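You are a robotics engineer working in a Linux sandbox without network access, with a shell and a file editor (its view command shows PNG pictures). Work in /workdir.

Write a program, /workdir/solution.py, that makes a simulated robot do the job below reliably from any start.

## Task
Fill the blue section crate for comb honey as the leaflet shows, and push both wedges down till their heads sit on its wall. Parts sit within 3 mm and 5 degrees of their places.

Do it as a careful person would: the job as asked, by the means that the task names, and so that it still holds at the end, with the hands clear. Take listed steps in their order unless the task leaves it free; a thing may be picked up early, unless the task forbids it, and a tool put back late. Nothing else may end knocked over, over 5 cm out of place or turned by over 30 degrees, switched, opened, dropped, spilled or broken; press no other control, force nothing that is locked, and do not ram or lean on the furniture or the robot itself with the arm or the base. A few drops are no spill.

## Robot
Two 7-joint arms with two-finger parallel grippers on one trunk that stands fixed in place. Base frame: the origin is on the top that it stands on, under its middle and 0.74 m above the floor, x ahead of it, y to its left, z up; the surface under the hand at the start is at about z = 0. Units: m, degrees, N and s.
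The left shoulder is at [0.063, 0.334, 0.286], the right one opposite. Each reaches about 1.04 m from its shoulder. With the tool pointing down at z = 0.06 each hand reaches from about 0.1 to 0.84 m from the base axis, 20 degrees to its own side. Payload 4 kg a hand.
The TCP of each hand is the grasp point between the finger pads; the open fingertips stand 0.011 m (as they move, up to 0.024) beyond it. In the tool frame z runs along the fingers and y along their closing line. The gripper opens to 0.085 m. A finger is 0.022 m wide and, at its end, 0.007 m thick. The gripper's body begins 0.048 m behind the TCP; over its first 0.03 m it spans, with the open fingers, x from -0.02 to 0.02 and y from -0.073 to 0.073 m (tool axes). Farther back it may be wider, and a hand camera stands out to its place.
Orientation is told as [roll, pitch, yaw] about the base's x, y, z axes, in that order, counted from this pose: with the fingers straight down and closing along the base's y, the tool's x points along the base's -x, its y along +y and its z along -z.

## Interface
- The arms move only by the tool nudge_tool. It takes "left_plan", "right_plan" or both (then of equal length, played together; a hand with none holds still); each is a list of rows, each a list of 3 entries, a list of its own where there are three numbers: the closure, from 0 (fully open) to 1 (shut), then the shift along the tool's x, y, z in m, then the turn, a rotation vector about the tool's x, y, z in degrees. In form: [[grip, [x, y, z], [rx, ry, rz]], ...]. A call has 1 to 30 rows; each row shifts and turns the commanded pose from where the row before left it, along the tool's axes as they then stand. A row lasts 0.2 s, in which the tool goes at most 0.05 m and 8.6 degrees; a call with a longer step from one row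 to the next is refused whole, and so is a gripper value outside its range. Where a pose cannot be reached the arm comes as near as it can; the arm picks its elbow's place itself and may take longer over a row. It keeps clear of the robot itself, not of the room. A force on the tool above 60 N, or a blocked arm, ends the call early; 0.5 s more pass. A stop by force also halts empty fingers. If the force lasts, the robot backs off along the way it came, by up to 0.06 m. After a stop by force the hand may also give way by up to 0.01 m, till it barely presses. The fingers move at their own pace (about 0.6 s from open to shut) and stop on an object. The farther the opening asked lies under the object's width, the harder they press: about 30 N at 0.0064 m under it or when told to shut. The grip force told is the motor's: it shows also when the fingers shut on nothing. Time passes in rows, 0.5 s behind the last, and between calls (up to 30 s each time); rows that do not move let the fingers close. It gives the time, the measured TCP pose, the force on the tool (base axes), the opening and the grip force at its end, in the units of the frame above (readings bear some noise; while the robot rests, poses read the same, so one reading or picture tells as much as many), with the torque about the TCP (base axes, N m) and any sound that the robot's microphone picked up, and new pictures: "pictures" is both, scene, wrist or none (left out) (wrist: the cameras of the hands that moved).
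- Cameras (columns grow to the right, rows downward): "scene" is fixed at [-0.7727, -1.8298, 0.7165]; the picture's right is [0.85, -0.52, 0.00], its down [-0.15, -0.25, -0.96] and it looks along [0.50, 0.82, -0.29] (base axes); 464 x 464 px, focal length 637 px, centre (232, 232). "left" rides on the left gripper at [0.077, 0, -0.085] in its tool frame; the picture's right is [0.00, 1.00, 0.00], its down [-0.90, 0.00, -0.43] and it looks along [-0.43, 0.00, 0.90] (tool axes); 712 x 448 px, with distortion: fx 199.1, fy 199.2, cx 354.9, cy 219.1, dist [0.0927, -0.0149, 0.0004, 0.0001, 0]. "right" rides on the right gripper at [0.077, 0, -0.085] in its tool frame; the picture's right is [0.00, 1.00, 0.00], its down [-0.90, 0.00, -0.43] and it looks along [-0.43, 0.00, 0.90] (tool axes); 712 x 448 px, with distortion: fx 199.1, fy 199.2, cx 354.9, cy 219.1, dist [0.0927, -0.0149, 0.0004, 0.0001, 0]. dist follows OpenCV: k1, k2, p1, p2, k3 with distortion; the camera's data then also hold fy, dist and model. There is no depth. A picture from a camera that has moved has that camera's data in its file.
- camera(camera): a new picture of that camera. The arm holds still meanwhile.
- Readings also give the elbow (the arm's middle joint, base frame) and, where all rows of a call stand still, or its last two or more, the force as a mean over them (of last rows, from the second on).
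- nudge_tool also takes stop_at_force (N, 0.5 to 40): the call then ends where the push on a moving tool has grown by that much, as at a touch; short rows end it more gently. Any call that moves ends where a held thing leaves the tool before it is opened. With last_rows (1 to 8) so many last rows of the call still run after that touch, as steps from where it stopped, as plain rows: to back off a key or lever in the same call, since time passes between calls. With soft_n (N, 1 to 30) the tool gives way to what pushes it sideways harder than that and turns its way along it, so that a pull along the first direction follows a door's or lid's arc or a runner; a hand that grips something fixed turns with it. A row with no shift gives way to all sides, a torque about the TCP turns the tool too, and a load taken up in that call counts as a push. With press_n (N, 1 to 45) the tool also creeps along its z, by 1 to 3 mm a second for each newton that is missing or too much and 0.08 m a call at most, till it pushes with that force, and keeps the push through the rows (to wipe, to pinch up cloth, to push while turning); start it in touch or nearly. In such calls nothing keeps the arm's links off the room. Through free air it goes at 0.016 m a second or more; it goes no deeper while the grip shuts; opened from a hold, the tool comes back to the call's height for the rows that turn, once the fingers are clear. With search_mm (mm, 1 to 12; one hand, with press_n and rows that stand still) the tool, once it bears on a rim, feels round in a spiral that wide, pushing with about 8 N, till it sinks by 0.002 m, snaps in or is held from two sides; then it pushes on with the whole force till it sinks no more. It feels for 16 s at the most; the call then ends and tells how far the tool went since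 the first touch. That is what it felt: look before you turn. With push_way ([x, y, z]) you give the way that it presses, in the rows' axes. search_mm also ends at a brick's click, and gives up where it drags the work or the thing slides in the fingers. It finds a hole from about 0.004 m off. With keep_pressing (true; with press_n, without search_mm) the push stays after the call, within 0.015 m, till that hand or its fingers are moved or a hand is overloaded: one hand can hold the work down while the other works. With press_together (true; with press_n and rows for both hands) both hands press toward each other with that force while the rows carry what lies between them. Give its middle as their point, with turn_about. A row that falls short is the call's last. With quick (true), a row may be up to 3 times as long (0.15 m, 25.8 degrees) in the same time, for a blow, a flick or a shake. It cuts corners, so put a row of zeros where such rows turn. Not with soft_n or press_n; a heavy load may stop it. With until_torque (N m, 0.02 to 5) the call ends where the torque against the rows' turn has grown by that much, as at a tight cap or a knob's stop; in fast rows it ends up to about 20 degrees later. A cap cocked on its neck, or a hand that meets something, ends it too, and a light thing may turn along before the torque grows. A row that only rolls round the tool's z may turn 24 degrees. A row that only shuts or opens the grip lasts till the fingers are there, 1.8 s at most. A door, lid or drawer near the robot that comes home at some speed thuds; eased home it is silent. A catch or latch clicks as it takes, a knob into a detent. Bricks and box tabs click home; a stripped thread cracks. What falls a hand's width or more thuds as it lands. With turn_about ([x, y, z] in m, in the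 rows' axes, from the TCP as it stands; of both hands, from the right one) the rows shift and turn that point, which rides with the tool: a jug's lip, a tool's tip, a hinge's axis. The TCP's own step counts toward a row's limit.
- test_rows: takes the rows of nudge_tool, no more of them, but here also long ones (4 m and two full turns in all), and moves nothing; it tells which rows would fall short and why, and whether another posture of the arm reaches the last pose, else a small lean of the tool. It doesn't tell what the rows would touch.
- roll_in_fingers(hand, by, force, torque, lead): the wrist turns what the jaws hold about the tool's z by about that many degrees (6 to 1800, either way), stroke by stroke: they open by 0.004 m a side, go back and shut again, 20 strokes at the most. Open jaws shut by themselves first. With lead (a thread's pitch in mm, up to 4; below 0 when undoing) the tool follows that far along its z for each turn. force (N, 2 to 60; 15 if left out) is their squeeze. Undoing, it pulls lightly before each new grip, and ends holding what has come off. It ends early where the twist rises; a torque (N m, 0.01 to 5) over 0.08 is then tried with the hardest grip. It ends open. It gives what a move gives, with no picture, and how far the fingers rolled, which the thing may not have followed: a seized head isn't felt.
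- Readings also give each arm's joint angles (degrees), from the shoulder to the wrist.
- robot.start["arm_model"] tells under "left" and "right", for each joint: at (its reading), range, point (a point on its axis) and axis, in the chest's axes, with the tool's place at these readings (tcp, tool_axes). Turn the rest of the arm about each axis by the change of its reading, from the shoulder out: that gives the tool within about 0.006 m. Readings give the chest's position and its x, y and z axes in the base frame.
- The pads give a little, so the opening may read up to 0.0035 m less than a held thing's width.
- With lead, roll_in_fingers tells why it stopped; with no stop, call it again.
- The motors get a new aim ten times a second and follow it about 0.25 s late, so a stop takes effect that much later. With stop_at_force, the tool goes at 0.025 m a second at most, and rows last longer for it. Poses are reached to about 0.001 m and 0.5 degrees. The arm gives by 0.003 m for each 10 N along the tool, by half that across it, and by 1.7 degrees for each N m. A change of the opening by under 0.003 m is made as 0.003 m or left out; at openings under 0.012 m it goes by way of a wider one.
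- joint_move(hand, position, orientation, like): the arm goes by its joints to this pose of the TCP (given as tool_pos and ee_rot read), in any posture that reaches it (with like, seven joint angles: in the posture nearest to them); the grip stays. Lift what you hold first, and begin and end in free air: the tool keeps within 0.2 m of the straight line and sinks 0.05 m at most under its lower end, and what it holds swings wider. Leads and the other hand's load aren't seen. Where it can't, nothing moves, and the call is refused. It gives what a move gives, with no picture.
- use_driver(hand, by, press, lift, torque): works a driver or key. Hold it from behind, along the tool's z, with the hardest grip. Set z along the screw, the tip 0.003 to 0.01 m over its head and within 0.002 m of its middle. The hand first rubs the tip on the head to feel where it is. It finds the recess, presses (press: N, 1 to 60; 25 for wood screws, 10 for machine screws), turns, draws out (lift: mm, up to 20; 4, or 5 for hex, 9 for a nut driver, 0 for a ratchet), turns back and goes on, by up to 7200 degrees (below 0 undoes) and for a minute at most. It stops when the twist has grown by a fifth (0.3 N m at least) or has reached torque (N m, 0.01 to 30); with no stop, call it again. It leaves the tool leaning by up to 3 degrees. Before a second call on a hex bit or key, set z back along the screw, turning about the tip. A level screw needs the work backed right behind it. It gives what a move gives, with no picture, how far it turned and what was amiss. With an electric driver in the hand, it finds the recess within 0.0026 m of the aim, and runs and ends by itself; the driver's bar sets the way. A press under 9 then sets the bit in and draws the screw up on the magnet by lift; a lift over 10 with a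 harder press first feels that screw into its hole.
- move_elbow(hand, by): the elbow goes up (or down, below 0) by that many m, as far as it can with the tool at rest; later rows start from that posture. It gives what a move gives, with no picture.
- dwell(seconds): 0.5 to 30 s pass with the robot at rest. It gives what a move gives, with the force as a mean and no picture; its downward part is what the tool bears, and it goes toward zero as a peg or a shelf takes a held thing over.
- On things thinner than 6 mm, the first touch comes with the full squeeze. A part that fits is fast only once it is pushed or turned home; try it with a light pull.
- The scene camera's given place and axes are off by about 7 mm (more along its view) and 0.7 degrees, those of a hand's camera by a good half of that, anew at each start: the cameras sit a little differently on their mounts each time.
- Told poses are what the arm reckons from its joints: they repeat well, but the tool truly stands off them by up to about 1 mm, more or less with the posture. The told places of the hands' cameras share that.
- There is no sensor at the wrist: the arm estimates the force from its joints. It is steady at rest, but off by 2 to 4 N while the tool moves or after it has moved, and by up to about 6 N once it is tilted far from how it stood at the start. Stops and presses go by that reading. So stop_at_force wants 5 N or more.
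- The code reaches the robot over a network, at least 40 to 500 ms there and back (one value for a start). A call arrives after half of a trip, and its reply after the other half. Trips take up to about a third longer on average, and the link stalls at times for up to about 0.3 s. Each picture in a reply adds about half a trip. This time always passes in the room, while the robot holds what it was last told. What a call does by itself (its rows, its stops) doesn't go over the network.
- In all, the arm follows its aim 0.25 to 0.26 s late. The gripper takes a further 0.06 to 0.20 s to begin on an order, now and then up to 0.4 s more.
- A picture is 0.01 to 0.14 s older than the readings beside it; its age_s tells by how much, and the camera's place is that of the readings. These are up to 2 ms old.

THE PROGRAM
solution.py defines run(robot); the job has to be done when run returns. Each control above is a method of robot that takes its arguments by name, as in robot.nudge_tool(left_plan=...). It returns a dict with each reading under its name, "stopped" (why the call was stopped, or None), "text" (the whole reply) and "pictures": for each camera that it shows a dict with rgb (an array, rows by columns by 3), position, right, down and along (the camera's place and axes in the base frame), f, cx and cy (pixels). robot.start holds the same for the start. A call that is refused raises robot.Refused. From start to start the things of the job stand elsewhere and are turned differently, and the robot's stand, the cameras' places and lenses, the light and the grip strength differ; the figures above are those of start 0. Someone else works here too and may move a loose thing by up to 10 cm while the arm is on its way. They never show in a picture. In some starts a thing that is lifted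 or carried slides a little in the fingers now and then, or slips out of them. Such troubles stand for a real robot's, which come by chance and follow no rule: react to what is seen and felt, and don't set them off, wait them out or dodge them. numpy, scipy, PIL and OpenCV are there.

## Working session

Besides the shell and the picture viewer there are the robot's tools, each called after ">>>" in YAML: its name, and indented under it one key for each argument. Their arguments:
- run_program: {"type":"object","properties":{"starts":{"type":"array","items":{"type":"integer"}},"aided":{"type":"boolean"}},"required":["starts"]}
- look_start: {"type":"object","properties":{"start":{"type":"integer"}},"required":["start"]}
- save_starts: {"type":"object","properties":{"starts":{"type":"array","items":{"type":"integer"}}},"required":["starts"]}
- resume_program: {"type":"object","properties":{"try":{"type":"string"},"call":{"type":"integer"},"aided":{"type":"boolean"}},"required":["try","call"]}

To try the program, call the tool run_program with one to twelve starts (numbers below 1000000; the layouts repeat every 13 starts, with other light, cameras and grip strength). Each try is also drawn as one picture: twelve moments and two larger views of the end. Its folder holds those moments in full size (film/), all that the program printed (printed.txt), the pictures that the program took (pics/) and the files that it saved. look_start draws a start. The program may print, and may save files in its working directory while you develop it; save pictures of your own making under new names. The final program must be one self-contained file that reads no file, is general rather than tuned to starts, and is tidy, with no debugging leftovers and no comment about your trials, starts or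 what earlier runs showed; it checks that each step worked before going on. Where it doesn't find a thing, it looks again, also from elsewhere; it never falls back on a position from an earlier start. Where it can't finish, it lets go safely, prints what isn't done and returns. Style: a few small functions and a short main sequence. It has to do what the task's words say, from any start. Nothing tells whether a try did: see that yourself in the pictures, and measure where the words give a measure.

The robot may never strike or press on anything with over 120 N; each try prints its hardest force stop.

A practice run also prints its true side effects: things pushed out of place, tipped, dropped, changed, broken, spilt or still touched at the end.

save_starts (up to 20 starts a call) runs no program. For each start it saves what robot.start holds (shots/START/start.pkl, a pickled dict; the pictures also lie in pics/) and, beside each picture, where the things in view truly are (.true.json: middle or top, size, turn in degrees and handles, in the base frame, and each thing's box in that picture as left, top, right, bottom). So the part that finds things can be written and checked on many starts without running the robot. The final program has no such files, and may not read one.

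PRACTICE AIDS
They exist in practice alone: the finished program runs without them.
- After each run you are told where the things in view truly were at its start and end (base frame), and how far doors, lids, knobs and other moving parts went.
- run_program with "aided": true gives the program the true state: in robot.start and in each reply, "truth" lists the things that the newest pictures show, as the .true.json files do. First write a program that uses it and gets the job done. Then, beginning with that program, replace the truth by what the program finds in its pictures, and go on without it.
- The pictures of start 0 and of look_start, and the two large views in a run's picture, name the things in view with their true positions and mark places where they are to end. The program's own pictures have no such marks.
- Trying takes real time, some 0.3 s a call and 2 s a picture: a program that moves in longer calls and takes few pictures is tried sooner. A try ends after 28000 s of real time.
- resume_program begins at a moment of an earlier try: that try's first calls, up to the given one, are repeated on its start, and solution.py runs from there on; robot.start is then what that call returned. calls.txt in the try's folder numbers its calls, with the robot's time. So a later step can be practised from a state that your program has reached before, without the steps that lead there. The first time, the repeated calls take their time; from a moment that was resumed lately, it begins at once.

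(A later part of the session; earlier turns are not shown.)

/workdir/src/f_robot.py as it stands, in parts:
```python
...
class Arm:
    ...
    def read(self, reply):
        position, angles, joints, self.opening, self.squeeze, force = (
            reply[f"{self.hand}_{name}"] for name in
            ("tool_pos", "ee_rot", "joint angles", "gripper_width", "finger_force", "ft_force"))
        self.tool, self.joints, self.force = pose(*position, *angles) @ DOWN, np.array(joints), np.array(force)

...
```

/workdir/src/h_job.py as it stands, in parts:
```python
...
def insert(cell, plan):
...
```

View /tmp/m.png

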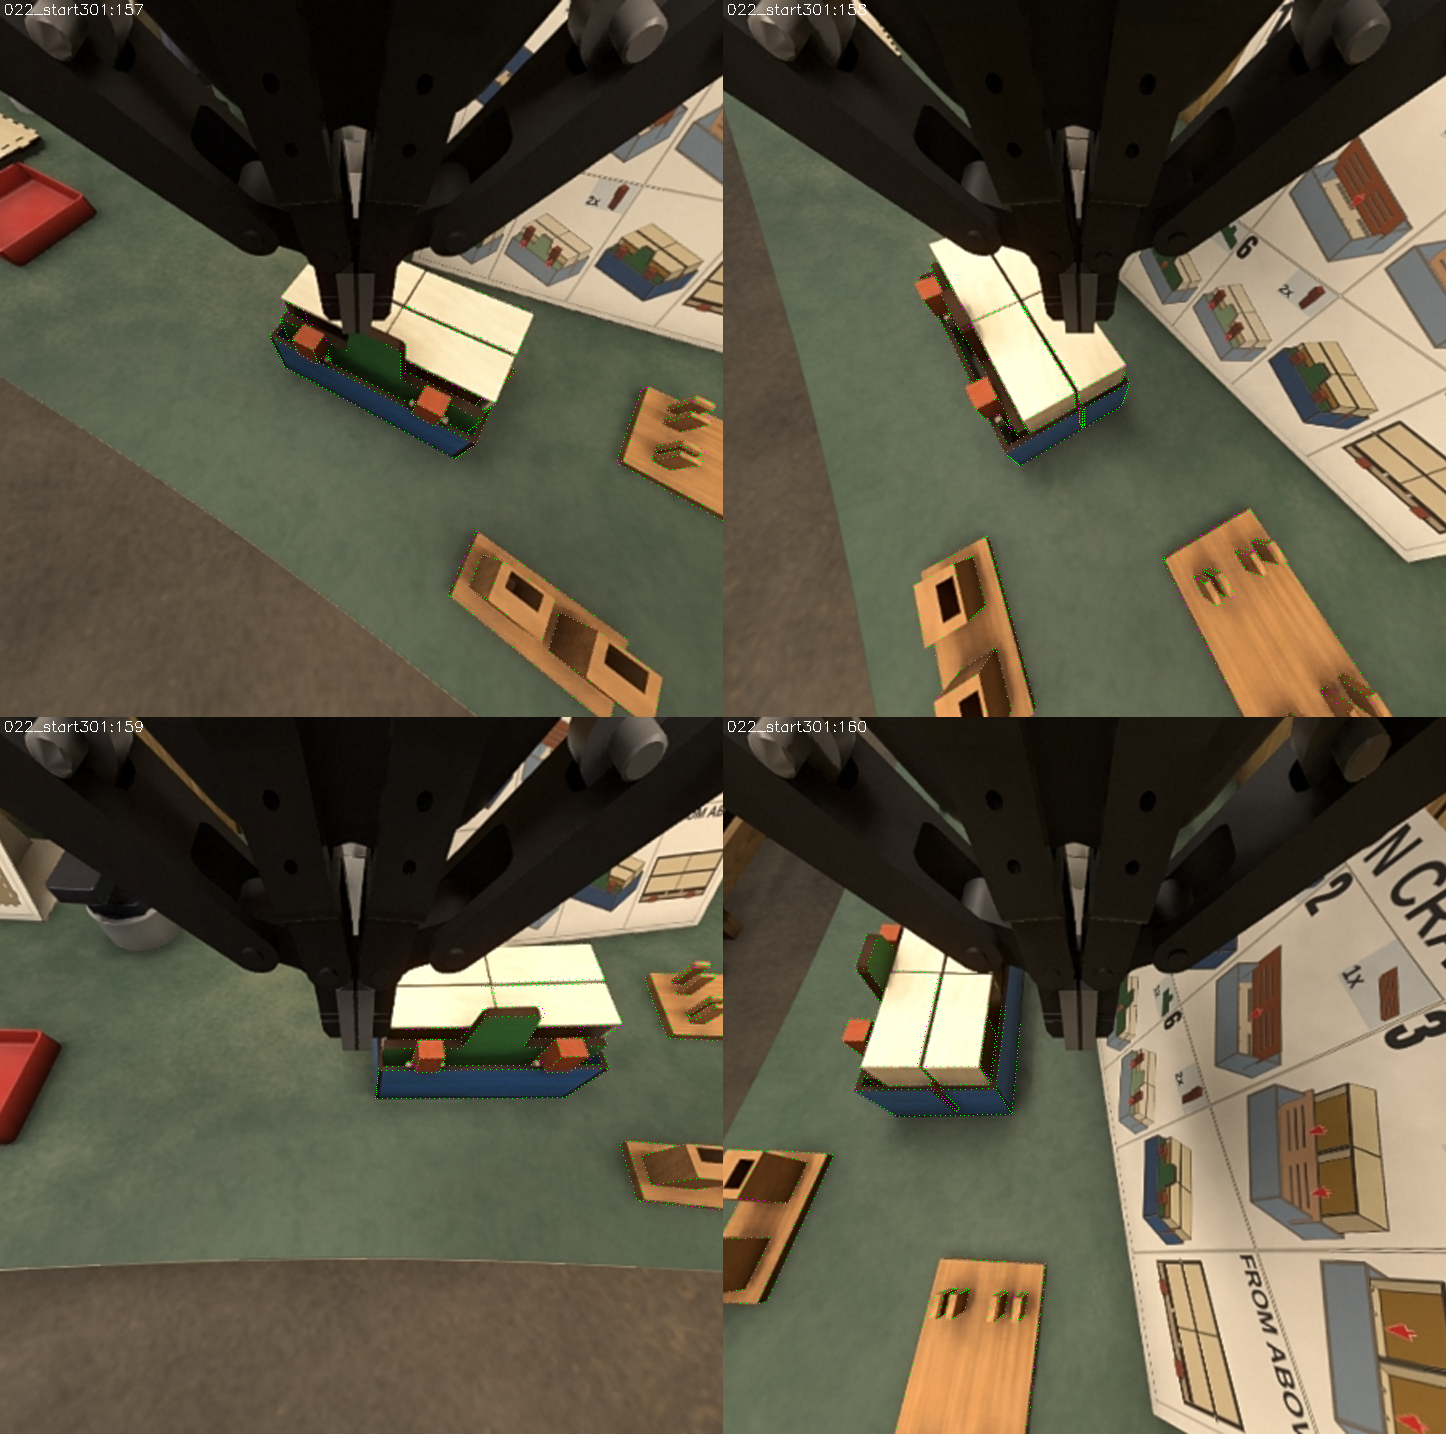

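```bash
cd /workdir && sed -n 480,505p runs/022_start301/log.txt | cut -c1-220; grep -nE "PLAN|MOVED|TROUBLE|UNSEATED|STOCK" runs/022_start302/log.txt | cut -c1-200;  grep -nE "PLAN|MOVED|TROUBLE|UNSEATED|STOCK" runs/022_start311/log.txt | cut -c1-200; grep -nE "PLAN|MOVED|TROUBLE|UNSEATED|STOCK|STOP" runs/022_start309/log.txt | cut -c1-200
```

```text
[746] MOVED ['wedge rack', 'wedge'] [-0.04   0.015  0.   ]
[746] PLAN a wedge [ 0.065 -0.06   0.023] w24 left effort 0.3 part [0.326 0.734 0.009] grasp [0.   0.   0.08] z [ 0.  0. -1.] x [0. 1. 0.] real 1051 cpu 95 MB 431
[755]   travel right [-90.  -1.  -0. 102.  -0.  80.  -0.] off [17. -0. 17.  0.  0.  0. -0.]
[756]   grip 35.0 -> 34.8 0.1N
[764]   travel left [ -57.   29.    0.   88.   -0.   63. -128.] off [ 2. -0.  4.  0. -2.  0.  2.]
[765]   v132 wed 0.31 moved 1.3 0.5 0.0 -0.0 0.0 0.0
[765]   v132 wed 0.48 moved -5.0 -6.9 0.1 0.0 -0.0 -9.8
[765]   v132 wed 0.46 moved -4.0 -7.9 -0.0 0.0 -0.0 -7.9
[765]   v132 wed 0.49 moved -5.0 1.1 0.1 0.0 -0.0 -9.6
[765]   v132 wed 0.48 moved -12.9 -6.9 0.1 0.0 -0.0 -9.8
[765]   v132 wed 0.45 moved -3.1 -7.4 0.1 0.0 -0.0 1.7
[765]   v132 wed 0.59 moved 1.5 -5.6 1.9 0.7 -4.6 -8.6
[770]   feel True off -1.0 0.9 1.0 -0.1 -0.1 -0.3 F [-0.7  0.8  0.9]
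[771]   v133 wed 0.24 moved -2.0 0.9 -0.7 -0.0 -0.0 -0.2
[771]   v133 wed 0.49 moved -4.1 5.4 -0.3 0.0 -0.0 -0.1
[771]   v133 wed 0.49 moved -4.1 -2.5 -0.3 0.0 -0.0 0.3
[771]   v133 wed 0.59 moved -5.5 -9.2 0.6 0.1 0.1 1.8
[771]   v133 wed 0.17 moved 7.7 9.2 -0.8 1.0 0.2 12.3
[771]   v133 wed 0.50 moved 3.9 5.1 -0.9 0.0 -0.0 0.4
[771]   v133 wed 0.60 moved 2.3 1.3 -5.8 -0.7 -4.3 1.2
[773]   feel True off 0.4 -0.6 0.2 0.0 -0.1 0.3 F [ 0.  -0.1  0.7]
[774]   grip 16.0 -> 15.6 0.0N
[774] TROUBLE the grip missed the wedge
[783]   feel True off -1.3 -1.5 1.3 -0.0 -0.0 0.0 F [ 0.   1.4 -0.2]
[784]   feel True off -0.1 -0.6 0.0 -0.1 0.0 -0.1 F [ 1.8  0.  -1.2]
[784] STOCK
1:[0] STOCK
16:[84] PLAN the separator [0.    0.011 0.013] w3 left effort 5.0 part [ 0.228 -0.002  0.01 ] grasp [0.085 0.    0.071] z [ 0.  0. -1.] x [ 1. -0.  0.] real 122 cpu 13 MB 318
76:[165] PLAN a section of the back row [-0.054  0.037  0.005] w48 right effort 15.6 part [ 0.293 -0.52  -0.001] grasp [-0.055  0.     0.109] z [ 0.643  0.    -0.766] x [-0.766  0.    -0.643] real 269
137:[267] PLAN a section of the back row [0.054 0.037 0.005] w48 right effort 8.2 part [ 0.048 -0.482 -0.001] grasp [-0.036  0.     0.11 ] z [ 0.5    0.    -0.866] x [-0.866  0.    -0.5  ] real 439 cp
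240:[371] MOVED ['crate'] [ 0.023 -0.038  0.   ]
241:[371] PLAN a section of the front row [ 0.054 -0.015  0.005] w48 right effort 5.5 part [ 0.373 -0.312 -0.001] grasp [0.    0.    0.107] z [ 0.  0. -1.] x [-1.  0.  0.] real 588 cpu 70 MB 318
262:[426] TROUBLE the crate isn't where it was
289:[481] STOCK
302:[559] PLAN a section of the front row [-0.054 -0.015  0.005] w48 left effort 7.4 part [ 0.372 -0.311 -0.   ] grasp [0.01 0.   0.11] z [-0.5    0.    -0.866] x [-0.866  0.     0.5  ] real 777 cpu 8
362:[646] PLAN a section of the front row [ 0.054 -0.015  0.005] w48 right effort 5.9 part [ 0.108 -0.637 -0.   ] grasp [0.    0.    0.107] z [ 0.  0. -1.] x [-1.  0.  0.] real 874 cpu 93 MB 423
423:[736] MOVED ['follower', 'board rack'] [-0.049 -0.049  0.   ]
424:[736] PLAN the follower [ 0.    -0.044  0.005] w10 left effort 1.7 part [ 0.129 -0.044  0.011] grasp [0.004 0.    0.136] z [-0.174  0.    -0.985] x [-0.985  0.     0.174] real 1007 cpu 97 MB 423
435:[752] TROUBLE the follower isn't where it was
438:[755] STOCK
450:[827] PLAN the follower [ 0.    -0.044  0.005] w10 left effort 1.7 part [0.178 0.006 0.01 ] grasp [0.004 0.    0.136] z [-0.174  0.    -0.985] x [-0.985  0.     0.174] real 1086 cpu 101 MB 462
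524:[916] MOVED ['wedge rack', 'wedge', 'wedge'] [ 0.03  -0.016  0.   ]
525:[916] PLAN a wedge [-0.065 -0.06   0.023] w24 right effort 3.3 part [ 0.401 -0.024  0.01 ] grasp [-0.    -0.004  0.081] z [ 0.     0.174 -0.985] x [-0.    -0.985 -0.174] real 1208 cpu 108 MB 462
546:[948] TROUBLE the grip missed the wedge
549:[958] STOCK
561:[1027] PLAN a wedge [-0.065 -0.06   0.023] w24 right effort 3.3 part [ 0.372 -0.008  0.01 ] grasp [-0.    -0.004  0.081] z [ 0.     0.174 -0.985] x [-0.    -0.985 -0.174] real 1326 cpu 115 MB 470
625:[1100] PLAN a wedge [ 0.065 -0.06   0.023] w24 left effort 0.2 part [ 0.373 -0.078  0.01 ] grasp [0.   0.   0.08] z [ 0.  0. -1.] x [0. 1. 0.] real 1436 cpu 122 MB 470
1:[0] STOCK
16:[75] PLAN the separator [0.    0.011 0.013] w3 right effort 2.7 part [ 0.199 -0.709  0.01 ] grasp [-0.06   0.     0.071] z [ 0.  0. -1.] x [-1.  0.  0.] real 117 cpu 17 MB 319
76:[159] PLAN a section of the back row [0.054 0.037 0.005] w48 right effort 5.4 part [ 0.032 -0.5    0.   ] grasp [-0.01  0.    0.11] z [ 0.5    0.    -0.866] x [ 0.866 -0.     0.5  ] real 273 cpu 42
156:[253] MOVED ['section'] [ 0.016 -0.031  0.   ]
157:[253] PLAN a section of the back row [-0.054  0.037  0.005] w48 right effort 5.0 part [ 0.254 -0.32  -0.   ] grasp [0.007 0.    0.109] z [-0.342  0.    -0.94 ] x [-0.94   0.     0.342] real 423 cp
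168:[281] TROUBLE the section isn't where it was
171:[284] STOCK
183:[349] PLAN a section of the back row [-0.054  0.037  0.005] w48 right effort 5.5 part [ 0.237 -0.29  -0.001] grasp [0.029 0.    0.109] z [-0.174  0.    -0.985] x [-0.985  0.     0.174] real 543 cp
243:[430] MOVED ['section'] [ 0.026 -0.039  0.   ]
244:[430] PLAN a section of the front row [ 0.054 -0.015  0.005] w48 right effort 11.0 part [ 0.004 -0.204  0.   ] grasp [0.036 0.    0.11 ] z [-0.5    0.    -0.866] x [ 0.866 -0.    -0.5  ] real 661 
305:[521] MOVED ['crate'] [-0.011  0.01   0.   ]
306:[521] PLAN a section of the front row [-0.054 -0.015  0.005] w48 right effort 8.0 part [ 0.158 -0.2   -0.   ] grasp [0.007 0.    0.109] z [-0.342  0.    -0.94 ] x [ 0.94  -0.    -0.342] real 763 c
325:[547] TROUBLE the section isn't where it was
328:[555] STOCK
340:[621] PLAN a section of the front row [-0.054 -0.015  0.005] w48 right effort 7.0 part [ 0.132 -0.161  0.   ] grasp [0.007 0.    0.109] z [-0.342  0.    -0.94 ] x [ 0.94  -0.    -0.342] real 857 c
419:[695] PLAN the follower [ 0.    -0.044  0.005] w10 right effort 2.5 part [ 0.245 -0.687  0.01 ] grasp [-0.004  0.     0.136] z [ 0.174  0.    -0.985] x [-0.985  0.    -0.174] real 966 cpu 111 MB 4
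487:[770] PLAN a wedge [ 0.065 -0.06   0.023] w24 right effort 5.6 part [ 0.053 -0.675  0.01 ] grasp [0.    0.008 0.082] z [-0.    -0.342 -0.94 ] x [ 0.     0.94  -0.342] real 1083 cpu 118 MB 450
534:[840] PLAN a wedge [-0.065 -0.06   0.023] w24 right effort 1.3 part [ 0.05  -0.745  0.01 ] grasp [0.   0.   0.08] z [ 0.  0. -1.] x [0. 1. 0.] real 1170 cpu 122 MB 450
627:[981] UNSEATED wedge 0.0 0.0 -0.1 0.2 -0.0 -0.3
628:[981] TROUBLE out of place: a wedge
633:[991] STOCK
645:[1050] PLAN a wedge [ 0.065 -0.06   0.023] w24 left effort 11.1 part [ 0.207 -0.423  0.023] grasp [-0.    -0.008  0.09 ] z [ 0.     0.342 -0.94 ] x [0.    0.94  0.342] real 1456 cpu 138 MB 485
1:[0] STOCK
21:[111] PLAN the separator [0.    0.011 0.013] w3 left effort 4.4 part [0.114 0.741 0.01 ] grasp [-0.064  0.     0.072] z [ 0.174  0.    -0.985] x [ 0.985 -0.     0.174] real 162 cpu 25 MB 351
86:[186] PLAN a section of the back row [0.054 0.037 0.005] w48 left effort 7.4 part [ 0.161  0.223 -0.001] grasp [-0.036  0.     0.11 ] z [ 0.5    0.    -0.866] x [-0.866  0.    -0.5  ] real 301 cpu 
176:[290] PLAN a section of the back row [-0.054  0.037  0.005] w48 left effort 4.9 part [ 0.219  0.379 -0.001] grasp [0.032 0.    0.109] z [-0.342  0.    -0.94 ] x [ 0.94  -0.    -0.342] real 467 cpu
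275:[373] PLAN a section of the front row [ 0.054 -0.015  0.005] w48 left effort 12.0 part [ 0.029  0.215 -0.001] grasp [-0.032  0.     0.109] z [ 0.342  0.    -0.94 ] x [-0.94   0.    -0.342] real 58
343:[466] PLAN a section of the front row [-0.054 -0.015  0.005] w48 left effort 3.1 part [ 0.338  0.194 -0.001] grasp [0.    0.    0.107] z [ 0.  0. -1.] x [-1.  0.  0.] real 696 cpu 86 MB 351
423:[548] MOVED ['follower', 'board rack'] [-0.051  0.011  0.   ]
424:[548] PLAN the follower [ 0.    -0.044  0.005] w10 left effort 2.0 part [0.016 0.733 0.01 ] grasp [0.    0.    0.135] z [ 0.  0. -1.] x [ 1. -0.  0.] real 792 cpu 92 MB 351
435:[569] TROUBLE the follower isn't where it was
438:[571] STOCK
450:[630] PLAN the follower [ 0.    -0.044  0.005] w10 left effort 2.1 part [0.067 0.722 0.01 ] grasp [0.    0.    0.135] z [ 0.  0. -1.] x [ 1. -0.  0.] real 867 cpu 97 MB 497
517:[700] MOVED ['wedge rack', 'wedge', 'wedge'] [0.008 0.068 0.   ]
518:[700] PLAN a wedge [ 0.065 -0.06   0.023] w24 left effort 1.6 part [0.249 0.818 0.01 ] grasp [0.   0.   0.08] z [ 0.  0. -1.] x [-0. -1.  0.] real 989 cpu 103 MB 497
529:[716] TROUBLE the wedge isn't where it was
532:[720] STOCK
544:[781] PLAN a wedge [ 0.065 -0.06   0.023] w24 left effort 1.6 part [0.244 0.751 0.01 ] grasp [0.   0.   0.08] z [ 0.  0. -1.] x [-0. -1.  0.] real 1065 cpu 109 MB 505
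608:[843] MOVED ['crate'] [ 0.051 -0.066  0.   ]
609:[843] PLAN a wedge [-0.065 -0.06   0.023] w24 left effort 0.7 part [0.264 0.684 0.01 ] grasp [0.   0.   0.08] z [ 0.  0. -1.] x [-0. -1.  0.] real 1143 cpu 115 MB 505
630:[891] TROUBLE the crate isn't where it was
674:[954] STOCK
687:[1024] PLAN a wedge [-0.065 -0.06   0.023] w24 left effort 2.3 part [0.264 0.68  0.01 ] grasp [0.   0.   0.08] z [ 0.  0. -1.] x [0. 1. 0.] real 1367 cpu 129 MB 512
798:[1144]   STOP left stopped in row 15 (left hand): the force on the tool changed by as much as was asked; the commanded pose now lies on the row's line, as far along as the tool got tool [0.138 0.5
```

```bash
cd /workdir && ls -lt dev | head -40; grep -l "PLAN none\|PLAN drag" runs/*/log.txt
```

```text
total 16208
-rw-r--r-- 1 agent agent    2780 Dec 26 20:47 moves.py
-rw-r--r-- 1 agent agent    2283 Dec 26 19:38 t_state.py
-rw-r--r-- 1 agent agent    3333 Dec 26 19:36 lib.py
-rw-r--r-- 1 agent agent    4732 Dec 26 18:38 hooks.py
-rw-r--r-- 1 agent agent    2250 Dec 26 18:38 slips.py
-rw-r--r-- 1 agent agent    3038 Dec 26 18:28 t_fall3.py
-rw-r--r-- 1 agent agent    2019 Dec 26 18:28 t_plan.py
-rw-r--r-- 1 agent agent     315 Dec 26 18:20 story.sh
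-rw-r--r-- 1 agent agent 8336302 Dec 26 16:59 fallen0.pkl
-rw-r--r-- 1 agent agent 7641466 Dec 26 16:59 fallen1.pkl
-rw-r--r-- 1 agent agent     610 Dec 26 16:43 t_fall2.py
-rw-r--r-- 1 agent agent    1504 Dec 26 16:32 t_fall.py
-rw-r--r-- 1 agent agent    1395 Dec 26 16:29 droplist.py
-rw-r--r-- 1 agent agent    1431 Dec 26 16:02 drops.py
-rw-r--r-- 1 agent agent    1926 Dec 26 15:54 t_hand.py
-rw-r--r-- 1 agent agent     391 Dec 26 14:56 brief.sh
-rw-r--r-- 1 agent agent    1340 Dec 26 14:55 t_start2.py
-rw-r--r-- 1 agent agent    1394 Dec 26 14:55 t_start.py
-rw-r--r-- 1 agent agent    9948 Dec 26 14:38 bench11_014_start24.pkl
-rw-r--r-- 1 agent agent    9948 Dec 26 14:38 bench10_014_start23.pkl
-rw-r--r-- 1 agent agent    9948 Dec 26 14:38 bench9_014_start22.pkl
-rw-r--r-- 1 agent agent    9948 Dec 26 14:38 bench8_014_start21.pkl
-rw-r--r-- 1 agent agent    9948 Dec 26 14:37 bench6_014_start19.pkl
-rw-r--r-- 1 agent agent    9948 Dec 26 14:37 bench5_014_start18.pkl
-rw-r--r-- 1 agent agent    9948 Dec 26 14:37 bench4_014_start17.pkl
-rw-r--r-- 1 agent agent    9948 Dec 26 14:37 bench3_014_start16.pkl
-rw-r--r-- 1 agent agent    9948 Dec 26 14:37 bench2_014_start15.pkl
-rw-r--r-- 1 agent agent    9948 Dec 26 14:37 bench1_014_start14.pkl
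-rw-r--r-- 1 agent agent    9948 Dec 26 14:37 bench0_014_start13.pkl
-rw-r--r-- 1 agent agent    9948 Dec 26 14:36 bench12_010_start12.pkl
-rw-r--r-- 1 agent agent    9948 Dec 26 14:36 bench11_010_start11.pkl
-rw-r--r-- 1 agent agent    9948 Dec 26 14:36 bench10_010_start10.pkl
-rw-r--r-- 1 agent agent    9948 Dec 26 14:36 bench9_010_start9.pkl
-rw-r--r-- 1 agent agent    9948 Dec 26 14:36 bench8_010_start8.pkl
-rw-r--r-- 1 agent agent    9948 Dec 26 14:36 bench7_010_start20.pkl
-rw-r--r-- 1 agent agent    9948 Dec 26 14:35 bench6_010_start6.pkl
-rw-r--r-- 1 agent agent    9948 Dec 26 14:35 bench5_009_start5.pkl
-rw-r--r-- 1 agent agent    9948 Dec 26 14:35 bench4_010_start4.pkl
runs/019_start12/log.txt
runs/019_start20/log.txt
runs/022_start1003/log.txt
runs/022_start1006/log.txt
runs/022_start1009/log.txt
```

```bash
cd /workdir && for r in 1003 1006 1009; do echo == $r; cat runs/022_start$r/printed.txt; grep -nE -A8 "PLAN drag" runs/022_start$r/log.txt | cut -c1-240 | grep -v travel; done
```

```text
== 1003
/workdir/runs/022_start1003
Trouble the left arm stopped short: None
Trouble the left arm stopped short: None
dragged section [0.055 0.167 0.054] -> [0.299 0.078 0.054] expected [0.299 0.078 0.054]
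Trouble the left arm stopped short: None
47:[176] PLAN drag [0.192 0.764 0.06 ] [0.109 0.13  0.   ] left z [ 0.  0. -1.]
48-[183]   grip 0.0 -> 0.0 17.2N
50-[192]   feel True off -0.0 -0.2 -0.2 0.2 0.1 0.3 F [0.2 0.5 2. ]
51-[196] TROUBLE the left arm stopped short: None
52-[198]   grip 5.0 -> 5.9 0.1N
53-[199]   feel True off -0.0 -0.3 -0.7 0.0 -0.0 0.0 F [-2.   0.9 -1.7]
54-[207]   feel True off -0.3 0.8 0.5 0.0 -0.0 0.0 F [ 2.6  2.6 -0.6]
55-[208]   feel True off 0.1 -0.1 0.0 -0.1 0.0 0.0 F [ 1.8 -2.1  0.6]
56:[208] PLAN drag [0.192 0.764 0.06 ] [0.109 0.13  0.   ] left z [ 0.  0. -1.]
57-[209]   grip 0.0 -> 0.0 19.0N
59-[216]   feel True off -0.3 0.8 0.2 -0.3 -0.3 -0.2 F [1.2 2.2 2.1]
60-[221] TROUBLE the left arm stopped short: None
61-[222]   grip 5.0 -> 5.9 0.1N
62-[224]   feel True off 0.5 -0.3 -0.6 0.1 0.0 0.0 F [-0.7  1.6 -1.3]
63-[232]   feel True off 0.4 -1.5 0.4 0.1 0.0 0.0 F [-1.2  1.  -2. ]
64-[233]   feel True off -0.0 0.0 0.0 0.0 -0.0 -0.0 F [ 1.6 -2.1  0.3]
65:[233] PLAN drag [0.054 0.166 0.108] [ 0.244 -0.089  0.   ] right z [ 0.  0. -1.]
67-[239]   grip 0.0 -> 0.0 17.9N
69-[253]   feel True off -0.3 -0.1 0.4 0.0 0.0 0.0 F [-1.2 -1.  -0.4]
70-[262]   feel True off 2.9 0.1 5.7 0.1 -0.1 0.0 F [-0.2 -1.4 -1.5]
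71-[262] STOCK
--
83:[318] PLAN drag [0.193 0.764 0.031] [0.1   0.173 0.   ] left z [-0.259  0.    -0.966]
84-[324]   grip 0.0 -> 0.0 19.2N
86-[332]   feel True off -0.7 -0.5 -2.4 0.3 -0.0 -0.2 F [-1.7  2.4  5.6]
87-[338] TROUBLE the left arm stopped short: None
88-[339]   grip 5.0 -> 5.6 0.2N
89-[341]   feel True off 1.2 -0.2 4.5 -0.0 0.0 -0.1 F [ 0.6  0.1 -2.5]
90-[351]   feel True off -0.2 1.6 0.4 0.4 0.1 0.1 F [-0.3  2.5 -0.9]
91-[352]   grip 5.0 -> 5.9 0.1N
== 1006
/workdir/runs/022_start1006
Trouble the left arm stopped short: None
Trouble the left arm stopped short: None
dragged section [ 0.419 -0.05   0.054] -> [ 0.344 -0.099  0.023] expected [ 0.287 -0.097  0.054]
dragged wedge [0.787 0.368 0.009] -> [0.792 0.371 0.009] expected [0.792 0.371 0.009]
47:[207] PLAN drag [0.745 0.342 0.083] [0.107 0.09  0.   ] left z [ 0.259 -0.    -0.966]
48-[215]   grip 0.0 -> 0.0 26.1N
50-[222]   feel True off -0.1 0.3 -0.6 0.0 0.0 -0.0 F [1.7 0.6 2.1]
51-[227] TROUBLE the left arm stopped short: None
52-[229]   grip 5.0 -> 6.0 0.0N
53-[231]   feel True off 0.6 -0.2 0.3 0.1 -0.0 0.0 F [1.5 1.3 0. ]
54-[235]   TEXT left hand out of reach, approached as far as the arm can: row 6 (row 6: joint 4 at its end (1 is at the shoulder); short by 0.006 m and 0.0 degrees)
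55-[235] TROUBLE the left arm stopped short: None
--
57:[236] PLAN drag [0.745 0.342 0.083] [0.107 0.09  0.   ] left z [ 0.259 -0.    -0.966]
58-[238]   grip 0.0 -> 0.0 30.0N
60-[246]   feel True off -0.7 -0.0 0.2 0.2 -0.3 0.3 F [ 1.  -0.1 -0.8]
61-[251] TROUBLE the left arm stopped short: None
62-[252]   grip 5.0 -> 6.0 0.1N
63-[254]   feel True off -0.5 -0.2 0.6 0.0 0.0 0.0 F [ 0.3 -0.6 -1.6]
64-[260]   TEXT left hand out of reach, approached as far as the arm can: row 13 (row 13: joint 4 at its end (1 is at the shoulder); short by 0.006 m and 0.0 degrees)
65-[260] TROUBLE the left arm stopped short: None
--
67:[261] PLAN drag [ 0.419 -0.05   0.108] [-0.132 -0.048  0.   ] left z [ 0.  0. -1.]
68-[263]   grip 0.0 -> 0.0 29.1N
70-[272]   feel True off 0.5 0.3 1.7 -0.1 -0.1 -0.1 F [1.6 1.6 0. ]
71-[280]   feel True off 0.1 -0.3 -1.2 -0.0 0.1 0.0 F [1.1 1.  0. ]
72-[280] STOCK
--
98:[429] PLAN drag [0.813 0.379 0.025] [0.048 0.132 0.   ] left z [ 0.5   -0.    -0.866]
99-[442]   grip 0.0 -> 0.0 29.6N
101-[449]   feel True off -0.1 0.2 0.1 -0.1 0.1 0.1 F [1.8 0.2 0.6]
102-[452]   STOP left stopped in row 11 (left hand): the force on the tool passed its limit at 60 N (the readings are from after the stop); the commanded pose is now the measured one tool [0.806 0.387 0.046] F [ 0.7 -1.2 -0.3] w 0.0
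103-[458]   feel True off -0.7 -0.3 0.3 0.0 0.1 0.1 F [ 0.9 -0.3  0.2]
104-[458] STOCK
== 1009
/workdir/runs/022_start1009
Trouble the left arm stopped short: None
Trouble the left arm stopped short: None
dragged section [0.326 0.459 0.055] -> [0.31  0.419 0.054] expected [0.276 0.4   0.055]
Trouble the left arm stopped short: None
47:[212] PLAN drag [0.183 0.834 0.02 ] [0.07  0.121 0.   ] left z [ 0.  0. -1.]
48-[219]   grip 0.0 -> 0.0 27.9N
50-[226]   feel True off 0.3 -0.1 0.2 -0.0 0.2 0.0 F [-0.3  0.6  2. ]
51-[231] TROUBLE the left arm stopped short: None
52-[233]   grip 5.0 -> 6.1 0.2N
53-[235]   feel True off -0.7 0.3 4.1 0.0 0.0 -0.0 F [2.4 0.8 0.2]
54-[244]   feel True off 0.1 -0.1 -0.8 0.0 0.0 -0.0 F [0.6 0.  0.2]
55-[245]   feel True off 0.1 -0.2 -0.0 0.0 0.0 -0.1 F [0.8 0.  1.1]
56:[245] PLAN drag [0.183 0.834 0.02 ] [0.07  0.121 0.   ] left z [ 0.  0. -1.]
57-[247]   grip 0.0 -> 0.0 30.7N
59-[254]   feel True off 0.2 0.0 0.1 0.0 0.0 0.3 F [0.5 1.7 3.1]
60-[259] TROUBLE the left arm stopped short: None
61-[261]   grip 5.0 -> 6.1 0.5N
62-[263]   feel True off 0.8 -0.2 3.4 -0.0 0.0 0.0 F [0.7 0.9 0.4]
63-[272]   feel True off 0.2 -0.4 0.6 -0.0 -0.0 0.1 F [0.9 0.6 0. ]
64-[273]   feel True off 0.0 -0.0 0.0 -0.0 0.0 0.0 F [0.8 0.  1. ]
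65:[273] PLAN drag [0.327 0.459 0.109] [-0.051 -0.061  0.   ] left z [ 0.  0. -1.]
66-[275]   grip 0.0 -> 0.0 30.7N
68-[284]   feel True off -0.2 0.5 0.0 0.0 0.1 -0.2 F [ 0.2 -1.   1.6]
69-[290]   feel True off -2.0 1.7 4.4 -0.4 -1.0 0.0 F [ 0.   1.  -0.3]
70-[290] STOCK
--
88:[374] PLAN drag [0.2   0.863 0.021] [0.07  0.121 0.   ] left z [ 0.  0. -1.]
89-[380]   grip 0.0 -> 0.0 30.6N
91-[387]   feel True off 0.2 0.3 -1.0 0.0 0.3 -0.1 F [-0.3  0.5  1. ]
92-[391] TROUBLE the left arm stopped short: None
93-[393]   grip 5.0 -> 6.1 0.0N
94-[395]   feel True off -0.7 0.4 5.3 -0.0 0.1 -0.0 F [-0.4  1.8 -1.9]
95-[404]   TEXT left hand out of reach, approached as far as the arm can: row 1 (row 1: joint 4 at its end (1 is at the shoulder); short by 0.004 m and 0.0 degrees)
96-[404] TROUBLE the left arm stopped short: None
```

```bash
cd /workdir && cat dev/t_state.py dev/t_plan.py; for r in 12 20; do grep -nE "PLAN|TROUBLE|FALLEN|DROP" runs/019_start$r/log.txt | cut -c1-200; done; grep -h FALLEN runs/02[01]*/log.txt
```

```text
# plans offline from the state of a run's view: t_state.py run:view ...
exec(open('/workdir/dev/lib.py').read()); exec(open('/workdir/dev/fake.py').read())
import time
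cv2.setNumThreads(1)
def setup(run,n):
    v,th,_=load_view(run,n); st=pickle.load(open(f'/workdir/shots/{[0,1,2,3,4,5,6,20,8,9,10,11,12][start_of(run)%13]}/start.pkl','rb'))
    cell=Cell(Fake(st),leaflet_steps()); cell.bench=Bench(*v.d['bench']); park_both(cell); cell.things=th
    views=[load_view(run,i)[0] for i in range(max(3,n-13),n)]; keep=cell.bench.stations,cell.bench.feet; chart(cell.bench,views,th); cell.bench.stations,cell.bench.feet=keep
    for p in cell.places: p.part=next((c for c in cell.crate.contents if c.kind==p.kind and norm((c.pose-p.pose)[:3,3])<0.03),None)
    last=max([i for i,g in enumerate(cell.steps) if any(p.part for p in g)],default=0)
    for g in cell.steps[:last]:
        for p in g: p.part=p.part or Thing(p.kind,p.pose)
    return cell
def show(p): 
    a,b=p.part.pose@p.grasp.pose,p.place.pose@p.flip@p.grasp.pose
    return f"{'STOP z%.0f'%(p.place.pose[2,3]*1000) if isinstance(p.place,Stop) else 'in'} {p.hand[0]} e{p.effort:.0f} w{p.grasp.width*1000:.0f} lean {np.degrees(np.arccos(-a[2,2].clip(-1,1))):.0f}>{np.degrees(np.arccos(-b[2,2].clip(-1,1))):.0f}"
def story(cell):
    global take_stock
    t0=time.time(); out=[]; take_stock=lambda c:None
    try:
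        for _ in range(4):
            p=plan_next(cell); cell.tries.append(p)
            if not p.hand:
                b=p.part.middle; drag(cell,p.part); out.append(f'drag {(p.part.middle-b)[:2]*100}'); continue
            out.append(show(p)); arm=cell.arms[p.hand]
            cell.park(cell.arms[other(p.hand)]); arm.grip(p.grasp.width+GAPE); cell.travel(arm,p.over_part)
            cell.things.remove(p.part); arm.empty=0; arm.load=Thing(p.part.kind,inv(p.grasp.pose)); cell.travel(arm,p.over_place); arm.load=None
            if not isinstance(p.place,Stop): break
            cell.things.append(Thing(p.part.kind,cell.crate.pose@p.place.pose@p.flip).top_up())
    except Trouble as e: out.append('** '+str(e))
    return ' | '.join(out)+f' {time.time()-t0:.0f}s'
if sys.argv[0].endswith('t_state.py'):
  for a in sys.argv[1:]:
    run,n=a.split(':'); print(a,story(setup(run,int(n))),flush=True)
exec(open('/workdir/dev/lib.py').read()); exec(open('/workdir/dev/fake.py').read())
import time
from multiprocessing import Pool
cv2.setNumThreads(1)
def setup(s):
    st=pickle.load(open(f'/workdir/shots/{s}/start.pkl','rb')); cell=Cell(Fake(st),leaflet_steps())
    park_both(cell); cell.things=true_things(s)
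    cell.bench=Bench(*pickle.load(open(sorted(glob.glob(f'/workdir/dev/bench{s%13}_*'))[0],'rb')))
    return cell
def one(s):
    t0=time.time(); out=[]
    try:
        cell=setup(s)
        for _ in range(8):
            p=plan_next(cell); arm=cell.arms[p.hand]
            tool=p.grasp.pose; tilt=np.degrees(np.arccos(-tool[2,2]))
            out.append(f"{p.hand[0]}{p.effort:.0f}/{tilt:.0f}")
            cell.park(cell.arms[other(p.hand)]); arm.grip(p.grasp.width+GAPE); cell.travel(arm,p.over_part)
            cell.things.remove(p.part); arm.empty=0; arm.load=Thing(p.part.kind,inv(p.grasp.pose)); cs=route(cell.room(arm.hand),arm.hand,arm.joints,p.over_place,arm.points(),arm.load)
            L=links(arm.hand,joint_line(cs,3))[2]@arm.load.pose; z,t=L[:,2,3].max()*100,np.degrees(np.arccos(L[:,2,2].clip(-1,1).min()))
            if z>15.5 or t>9: out[-1]+=f"(z{z:.0f},t{t:.0f})"
            arm.swing(p.over_place)
            tl=[cell.crate.pose@leg[-1] for leg in p.place.tools(p.flip@p.grasp.pose)]; w=post_watcher(cell,arm,tl)
            d=(w[0].tool@w[0].camera.mount)[:3,3]-tl[1][:3,3] if w else None
            out[-1]+=f"[{norm(d)*100:.0f},{abs(unit(d)@tl[1][:3,1]):.1f}]" if w else '[-]'; arm.load=None
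            cell.pack(p.place,p.place.pose)
        for w in cell.steps[-1]:
            h,q,T=plan_touch(cell,cell.crate.pose@w.pose@pose(z=.082)); out.append(f"P{h[0]}{np.degrees(np.arccos(-T[2,2].round(6))):.0f}")
    except Trouble as e: out.append(str(e))
    return f"{s%13} "+' '.join(out)+f' {time.time()-t0:.0f}s'
if __name__=='__main__':
  with Pool(2) as p:
    for l in p.imap(one,[int(a) for a in sys.argv[1:]] or [0,1,2,3,4,5,6,20,8,9,10,11,12]): print(l,flush=True)
16:[79] PLAN the separator [0.    0.011 0.013] w3 right effort 2.7 part [ 0.201 -0.709  0.011] grasp [-0.06   0.     0.071] z [ 0.  0. -1.] x [-1.  0.  0.] real 117 cpu 14 MB 319
45:[141] TROUBLE the separator slipped out
67:[248] FALLEN separator v30 [ 0.276 -0.491  0.052] up [-0.001  0.001  1.   ] low 0.0151
69:[248] PLAN the separator [0.    0.011 0.013] w3 right effort 1.0 part [ 0.276 -0.491  0.015] grasp [0.004 0.    0.072] z [-0.174  0.    -0.985] x [-0.985  0.     0.174] real 375 cpu 42 MB 361
129:[330] PLAN a section of the back row [0.054 0.037 0.005] w48 right effort 5.8 part [ 0.032 -0.5    0.   ] grasp [-0.01  0.    0.11] z [ 0.5    0.    -0.866] x [ 0.866 -0.     0.5  ] real 525 cpu 6
142:[372] DROP section [ 0.065 -0.518  0.168]
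144:[375] TROUBLE the section slipped out
163:[475] FALLEN section v61 None
169:[503] FALLEN section v65 None
175:[532] FALLEN section v69 None
182:[593] FALLEN section v73 None
183:[593] TROUBLE can't find the section
201:[697] FALLEN section v86 None
207:[727] FALLEN section v90 None
213:[756] FALLEN section v94 None
220:[816] FALLEN section v98 None
221:[816] TROUBLE can't find the section
236:[894] PLAN a section of the back row [0.054 0.037 0.005] w48 right effort 4.9 part [ 0.238 -0.29  -0.001] grasp [0.007 0.    0.109] z [-0.342  0.    -0.94 ] x [-0.94   0.     0.342] real 1244 cpu 
296:[974] PLAN a section of the front row [ 0.054 -0.015  0.005] w48 right effort 11.4 part [ 0.004 -0.205  0.   ] grasp [0.036 0.    0.11 ] z [-0.5    0.    -0.866] x [ 0.866 -0.    -0.5  ] real 1363
357:[1070] PLAN a section of the front row [-0.054 -0.015  0.005] w48 right effort 4.4 part [ 0.132 -0.161 -0.   ] grasp [0.007 0.    0.109] z [-0.342  0.    -0.94 ] x [ 0.94  -0.    -0.342] real 1487
436:[1151] PLAN the follower [ 0.    -0.044  0.005] w10 right effort 2.6 part [ 0.244 -0.688  0.01 ] grasp [-0.004  0.     0.136] z [ 0.174  0.    -0.985] x [-0.985  0.    -0.174] real 1608 cpu 210 MB
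504:[1232] PLAN a wedge [ 0.065 -0.06   0.023] w24 right effort 5.8 part [ 0.053 -0.675  0.01 ] grasp [0.    0.008 0.082] z [-0.    -0.342 -0.94 ] x [ 0.     0.94  -0.342] real 1730 cpu 216 MB 535
517:[1268] DROP wedge [ 0.183 -0.639  0.172]
519:[1271] TROUBLE the wedge slipped out
538:[1358] FALLEN wedge v188 [ 0.162 -0.562  0.009] up [-0.032 -0.999 -0.006] low -0.0013
540:[1358] PLAN a wedge [-0.065 -0.06   0.023] w24 right effort 1.3 part [ 0.049 -0.745  0.009] grasp [0.   0.   0.08] z [ 0.  0. -1.] x [0. 1. 0.] real 1880 cpu 226 MB 603
586:[1431] PLAN none wedge [ 0.162 -0.562  0.009]
587:[1431] PLAN drag [ 0.188 -0.563  0.02 ] [-0.108 -0.019  0.   ] right z [ 0.     0.259 -0.966]
611:[1556] FALLEN wedge v213 [ 0.156 -0.563  0.009] up [-0.033 -0.999 -0.011] low -0.0015
613:[1556] PLAN none wedge [ 0.156 -0.563  0.009]
614:[1556] PLAN drag [ 0.182 -0.564  0.02 ] [-0.103 -0.038  0.   ] right z [ 0.     0.259 -0.966]
637:[1671] FALLEN wedge v226 [ 0.153 -0.563  0.009] up [-0.044 -0.999 -0.013] low -0.0019
639:[1671] PLAN none wedge [ 0.153 -0.563  0.009]
640:[1671] PLAN drag [ 0.179 -0.564  0.019] [ 0.197 -0.035  0.   ] right z [ 0.     0.259 -0.966]
662:[1794] FALLEN wedge v239 [ 0.083 -0.567  0.009] up [-0.012 -1.    -0.017] low -0.0017
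664:[1794] PLAN a stop [ 0.032 -0.177  0.009] w24 right effort 10.5 part [ 0.042 -0.563  0.01 ] grasp [-0.    -0.023  0.045] z [-0.     0.94  -0.342] x [ 0.    -0.342 -0.94 ] real 2435 cpu 301 MB 611
676:[1861] DROP wedge [ 0.204 -0.376  0.157]
678:[1865] TROUBLE the wedge slipped out
698:[1983] FALLEN wedge v254 [ 0.157 -0.329  0.112] up [0.026 0.594 0.804] low 0.0778
700:[1983] PLAN a wedge [ 0.065 -0.06   0.023] w20 right effort 16.6 part [ 0.168 -0.351  0.079] grasp [-0.012  0.     0.09 ] z [ 0.5    0.    -0.866] x [-0.866  0.    -0.5  ] real 2631 cpu 315 MB 611
710:[2002] TROUBLE the wedge isn't where it was
730:[2115] FALLEN wedge v268 [ 0.213 -0.378  0.009] up [0.028 0.988 0.152] low 0.0006
732:[2115] PLAN a stop [ 0.111 -0.347  0.009] w24 left effort 14.5 part [ 0.25  -0.362  0.003] grasp [-0.     0.023  0.01 ] z [ 0.    -0.866  0.5  ] x [-0.     0.5    0.866] real 2774 cpu 339 MB 611
764:[2216] PLAN a wedge [ 0.065 -0.06   0.023] w24 right effort 13.0 part [ 0.146 -0.135  0.01 ] grasp [0.    0.018 0.08 ] z [-0.    -0.766 -0.643] x [-0.    -0.643  0.766] real 2902 cpu 343 MB 611
16:[69] PLAN the separator [0.    0.011 0.013] w3 left effort 2.9 part [0.721 0.464 0.009] grasp [-0.06   0.     0.071] z [ 0.  0. -1.] x [-1.  0.  0.] real 105 cpu 12 MB 319
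29:[102] TROUBLE the separator slipped out
46:[162] PLAN the separator [0.    0.011 0.013] w3 left effort 2.9 part [0.713 0.454 0.01 ] grasp [-0.06   0.     0.071] z [ 0.  0. -1.] x [-1.  0.  0.] real 239 cpu 18 MB 319
58:[192] DROP separator [0.692 0.379 0.167]
60:[194] TROUBLE the separator slipped out
81:[282] FALLEN separator v37 [0.701 0.359 0.032] up [-0.    -0.513  0.858] low -0.0005
83:[282] PLAN the separator [0.    0.011 0.013] w3 left effort 12.7 part [0.686 0.37  0.   ] grasp [0.093 0.    0.073] z [-0.342  0.    -0.94 ] x [-0.94   0.     0.342] real 428 cpu 37 MB 361
143:[352] PLAN a section of the back row [-0.054  0.037  0.005] w48 left effort 0.8 part [ 0.365 -0.06  -0.001] grasp [0.    0.    0.107] z [ 0.  0. -1.] x [-1.  0.  0.] real 565 cpu 53 MB 361
156:[393] DROP section [ 0.413 -0.024  0.187]
158:[396] TROUBLE the section slipped out
173:[451] PLAN a section of the back row [0.054 0.037 0.005] w48 left effort 0.8 part [ 0.61   0.194 -0.001] grasp [0.    0.    0.107] z [ 0.  0. -1.] x [-1.  0.  0.] real 698 cpu 66 MB 366
233:[518] PLAN a section of the back row [-0.054  0.037  0.005] w48 left effort 0.7 part [ 0.423 -0.039 -0.001] grasp [0.    0.    0.107] z [ 0.  0. -1.] x [-1.  0.  0.] real 810 cpu 78 MB 366
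294:[593] PLAN a section of the front row [ 0.054 -0.015  0.005] w48 right effort 7.9 part [ 0.136  0.227 -0.001] grasp [-0.036  0.     0.11 ] z [ 0.5    0.    -0.866] x [ 0.866 -0.     0.5  ] real 94
355:[661] PLAN a section of the front row [-0.054 -0.015  0.005] w48 left effort 3.1 part [ 0.526  0.08  -0.001] grasp [0.    0.    0.107] z [ 0.  0. -1.] x [-1.  0.  0.] real 1043 cpu 93 MB 366
416:[729] PLAN the follower [ 0.    -0.044  0.005] w10 left effort 2.2 part [0.679 0.493 0.01 ] grasp [0.    0.    0.135] z [ 0.  0. -1.] x [ 1. -0.  0.] real 1144 cpu 98 MB 366
495:[798] PLAN a wedge [-0.065 -0.06   0.023] w24 left effort 2.5 part [0.738 0.352 0.01 ] grasp [0.    0.004 0.081] z [-0.    -0.174 -0.985] x [-0.    -0.985  0.174] real 1260 cpu 105 MB 366
596:[878] PLAN a wedge [ 0.065 -0.06   0.023] w24 left effort 1.7 part [0.711 0.288 0.01 ] grasp [0.   0.   0.08] z [ 0.  0. -1.] x [0. 1. 0.] real 1385 cpu 116 MB 366
609:[923] DROP wedge [0.389 0.443 0.175]
610:[926] TROUBLE the wedge slipped out
629:[1000] FALLEN wedge v171 [0.391 0.404 0.011] up [-1.     0.018  0.001] low -0.0015
631:[1000] PLAN none wedge [0.391 0.404 0.011]
632:[1000] PLAN drag [0.399 0.405 0.023] [-0.071 -0.084  0.   ] left z [-0.    -0.259 -0.966]
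655:[1113] FALLEN wedge v184 [0.368 0.372 0.008] up [0.006 0.987 0.16 ] low -0.0009
657:[1113] PLAN none wedge [0.368 0.372 0.008]
658:[1113] TROUBLE no hand can take the wedge
675:[1189] PLAN none wedge [0.368 0.372 0.007]
676:[1189] TROUBLE no hand can take the wedge
[496] FALLEN section v74 [0.217 0.055 0.023] up [0.001 1.    0.002] low -0.0009
[818] FALLEN follower v129 [ 0.245 -0.687  0.078] up [ 0.001 -0.001  1.   ] low 0.0104
[482] FALLEN section v76 [ 0.057 -0.101  0.023] up [0.    1.    0.003] low -0.0009
[919] FALLEN wedge v153 [ 0.029 -0.555  0.01 ] up [ 0.032 -0.999 -0.007] low -0.0010
```

```bash
cd /workdir && cat dev/fake.py dev/ed.py; cp -r src /tmp/src_022; python - <<'E'
import sys; sys.path.insert(0,'dev')
exec(open('dev/ed.py').read())
E
```

```text
# kinematic stand-in for the robot, for offline checks of the planner
class Fake:
    class Refused(Exception): pass
    def __init__(s,start):
        s.start=start; s.st=dict(start); s.t=0
        s.T={h:pose(*start[h+'_tool_pos'],*start[h+'_ee_rot'])@DOWN for h in HANDS}
    def rep(s,h=None,q=None):
        if h:
            T=s.T[h]; s.st[h+'_tool_pos']=T[:3,3].tolist(); s.st[h+'_ee_rot']=Rotation.from_matrix((T@DOWN)[:3,:3]).as_euler('xyz',degrees=True).tolist()
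            s.st[h+'_joint angles']=list(posture(h,T)[0] if q is None else q)
        s.st['time']=s.t; s.st['text']=''; return dict(s.st)
    def nudge_tool(s,**k):
        h='left' if 'left_plan' in k else 'right'; rows=k[h+'_plan']; assert 1<=len(rows)<=30
        for g,d,r in rows:
            assert norm(d)<=0.05 and norm(r)<=8.6,(d,r)
            s.T[h]=s.T[h]@twist(np.r_[d,np.radians(r)]); s.st[h+'_gripper_width']=0.085*(1-g); s.t+=0.2
        s.t+=0.7
        return s.rep(h)
    def test_rows(s,**k): return {'text':''}
    def joint_move(s,hand,position,orientation,like):
        s.T[hand]=pose(*position,*orientation)@DOWN; s.t+=4; return s.rep(hand,like)
    def dwell(s,seconds): s.t+=seconds; return s.rep()
    def camera(s,camera): return {'pictures':{camera:s.start['pictures'][camera]}}
def sub(p,*pairs):
    p='/workdir/'+p; s=open(p).read()
    for a,b in pairs:
        assert a in s,(p,a)
        s=s.replace(a,b)
    open(p,'w').write(s)
def cut(p,a,b,new):
    """replace from marker a up to marker b (None: the end)"""
    p='/workdir/'+p; s=open(p).read(); i=s.index(a); j=len(s) if b is None else s.index(b,i+1)
    open(p,'w').write(s[:i]+new+s[j:])
```

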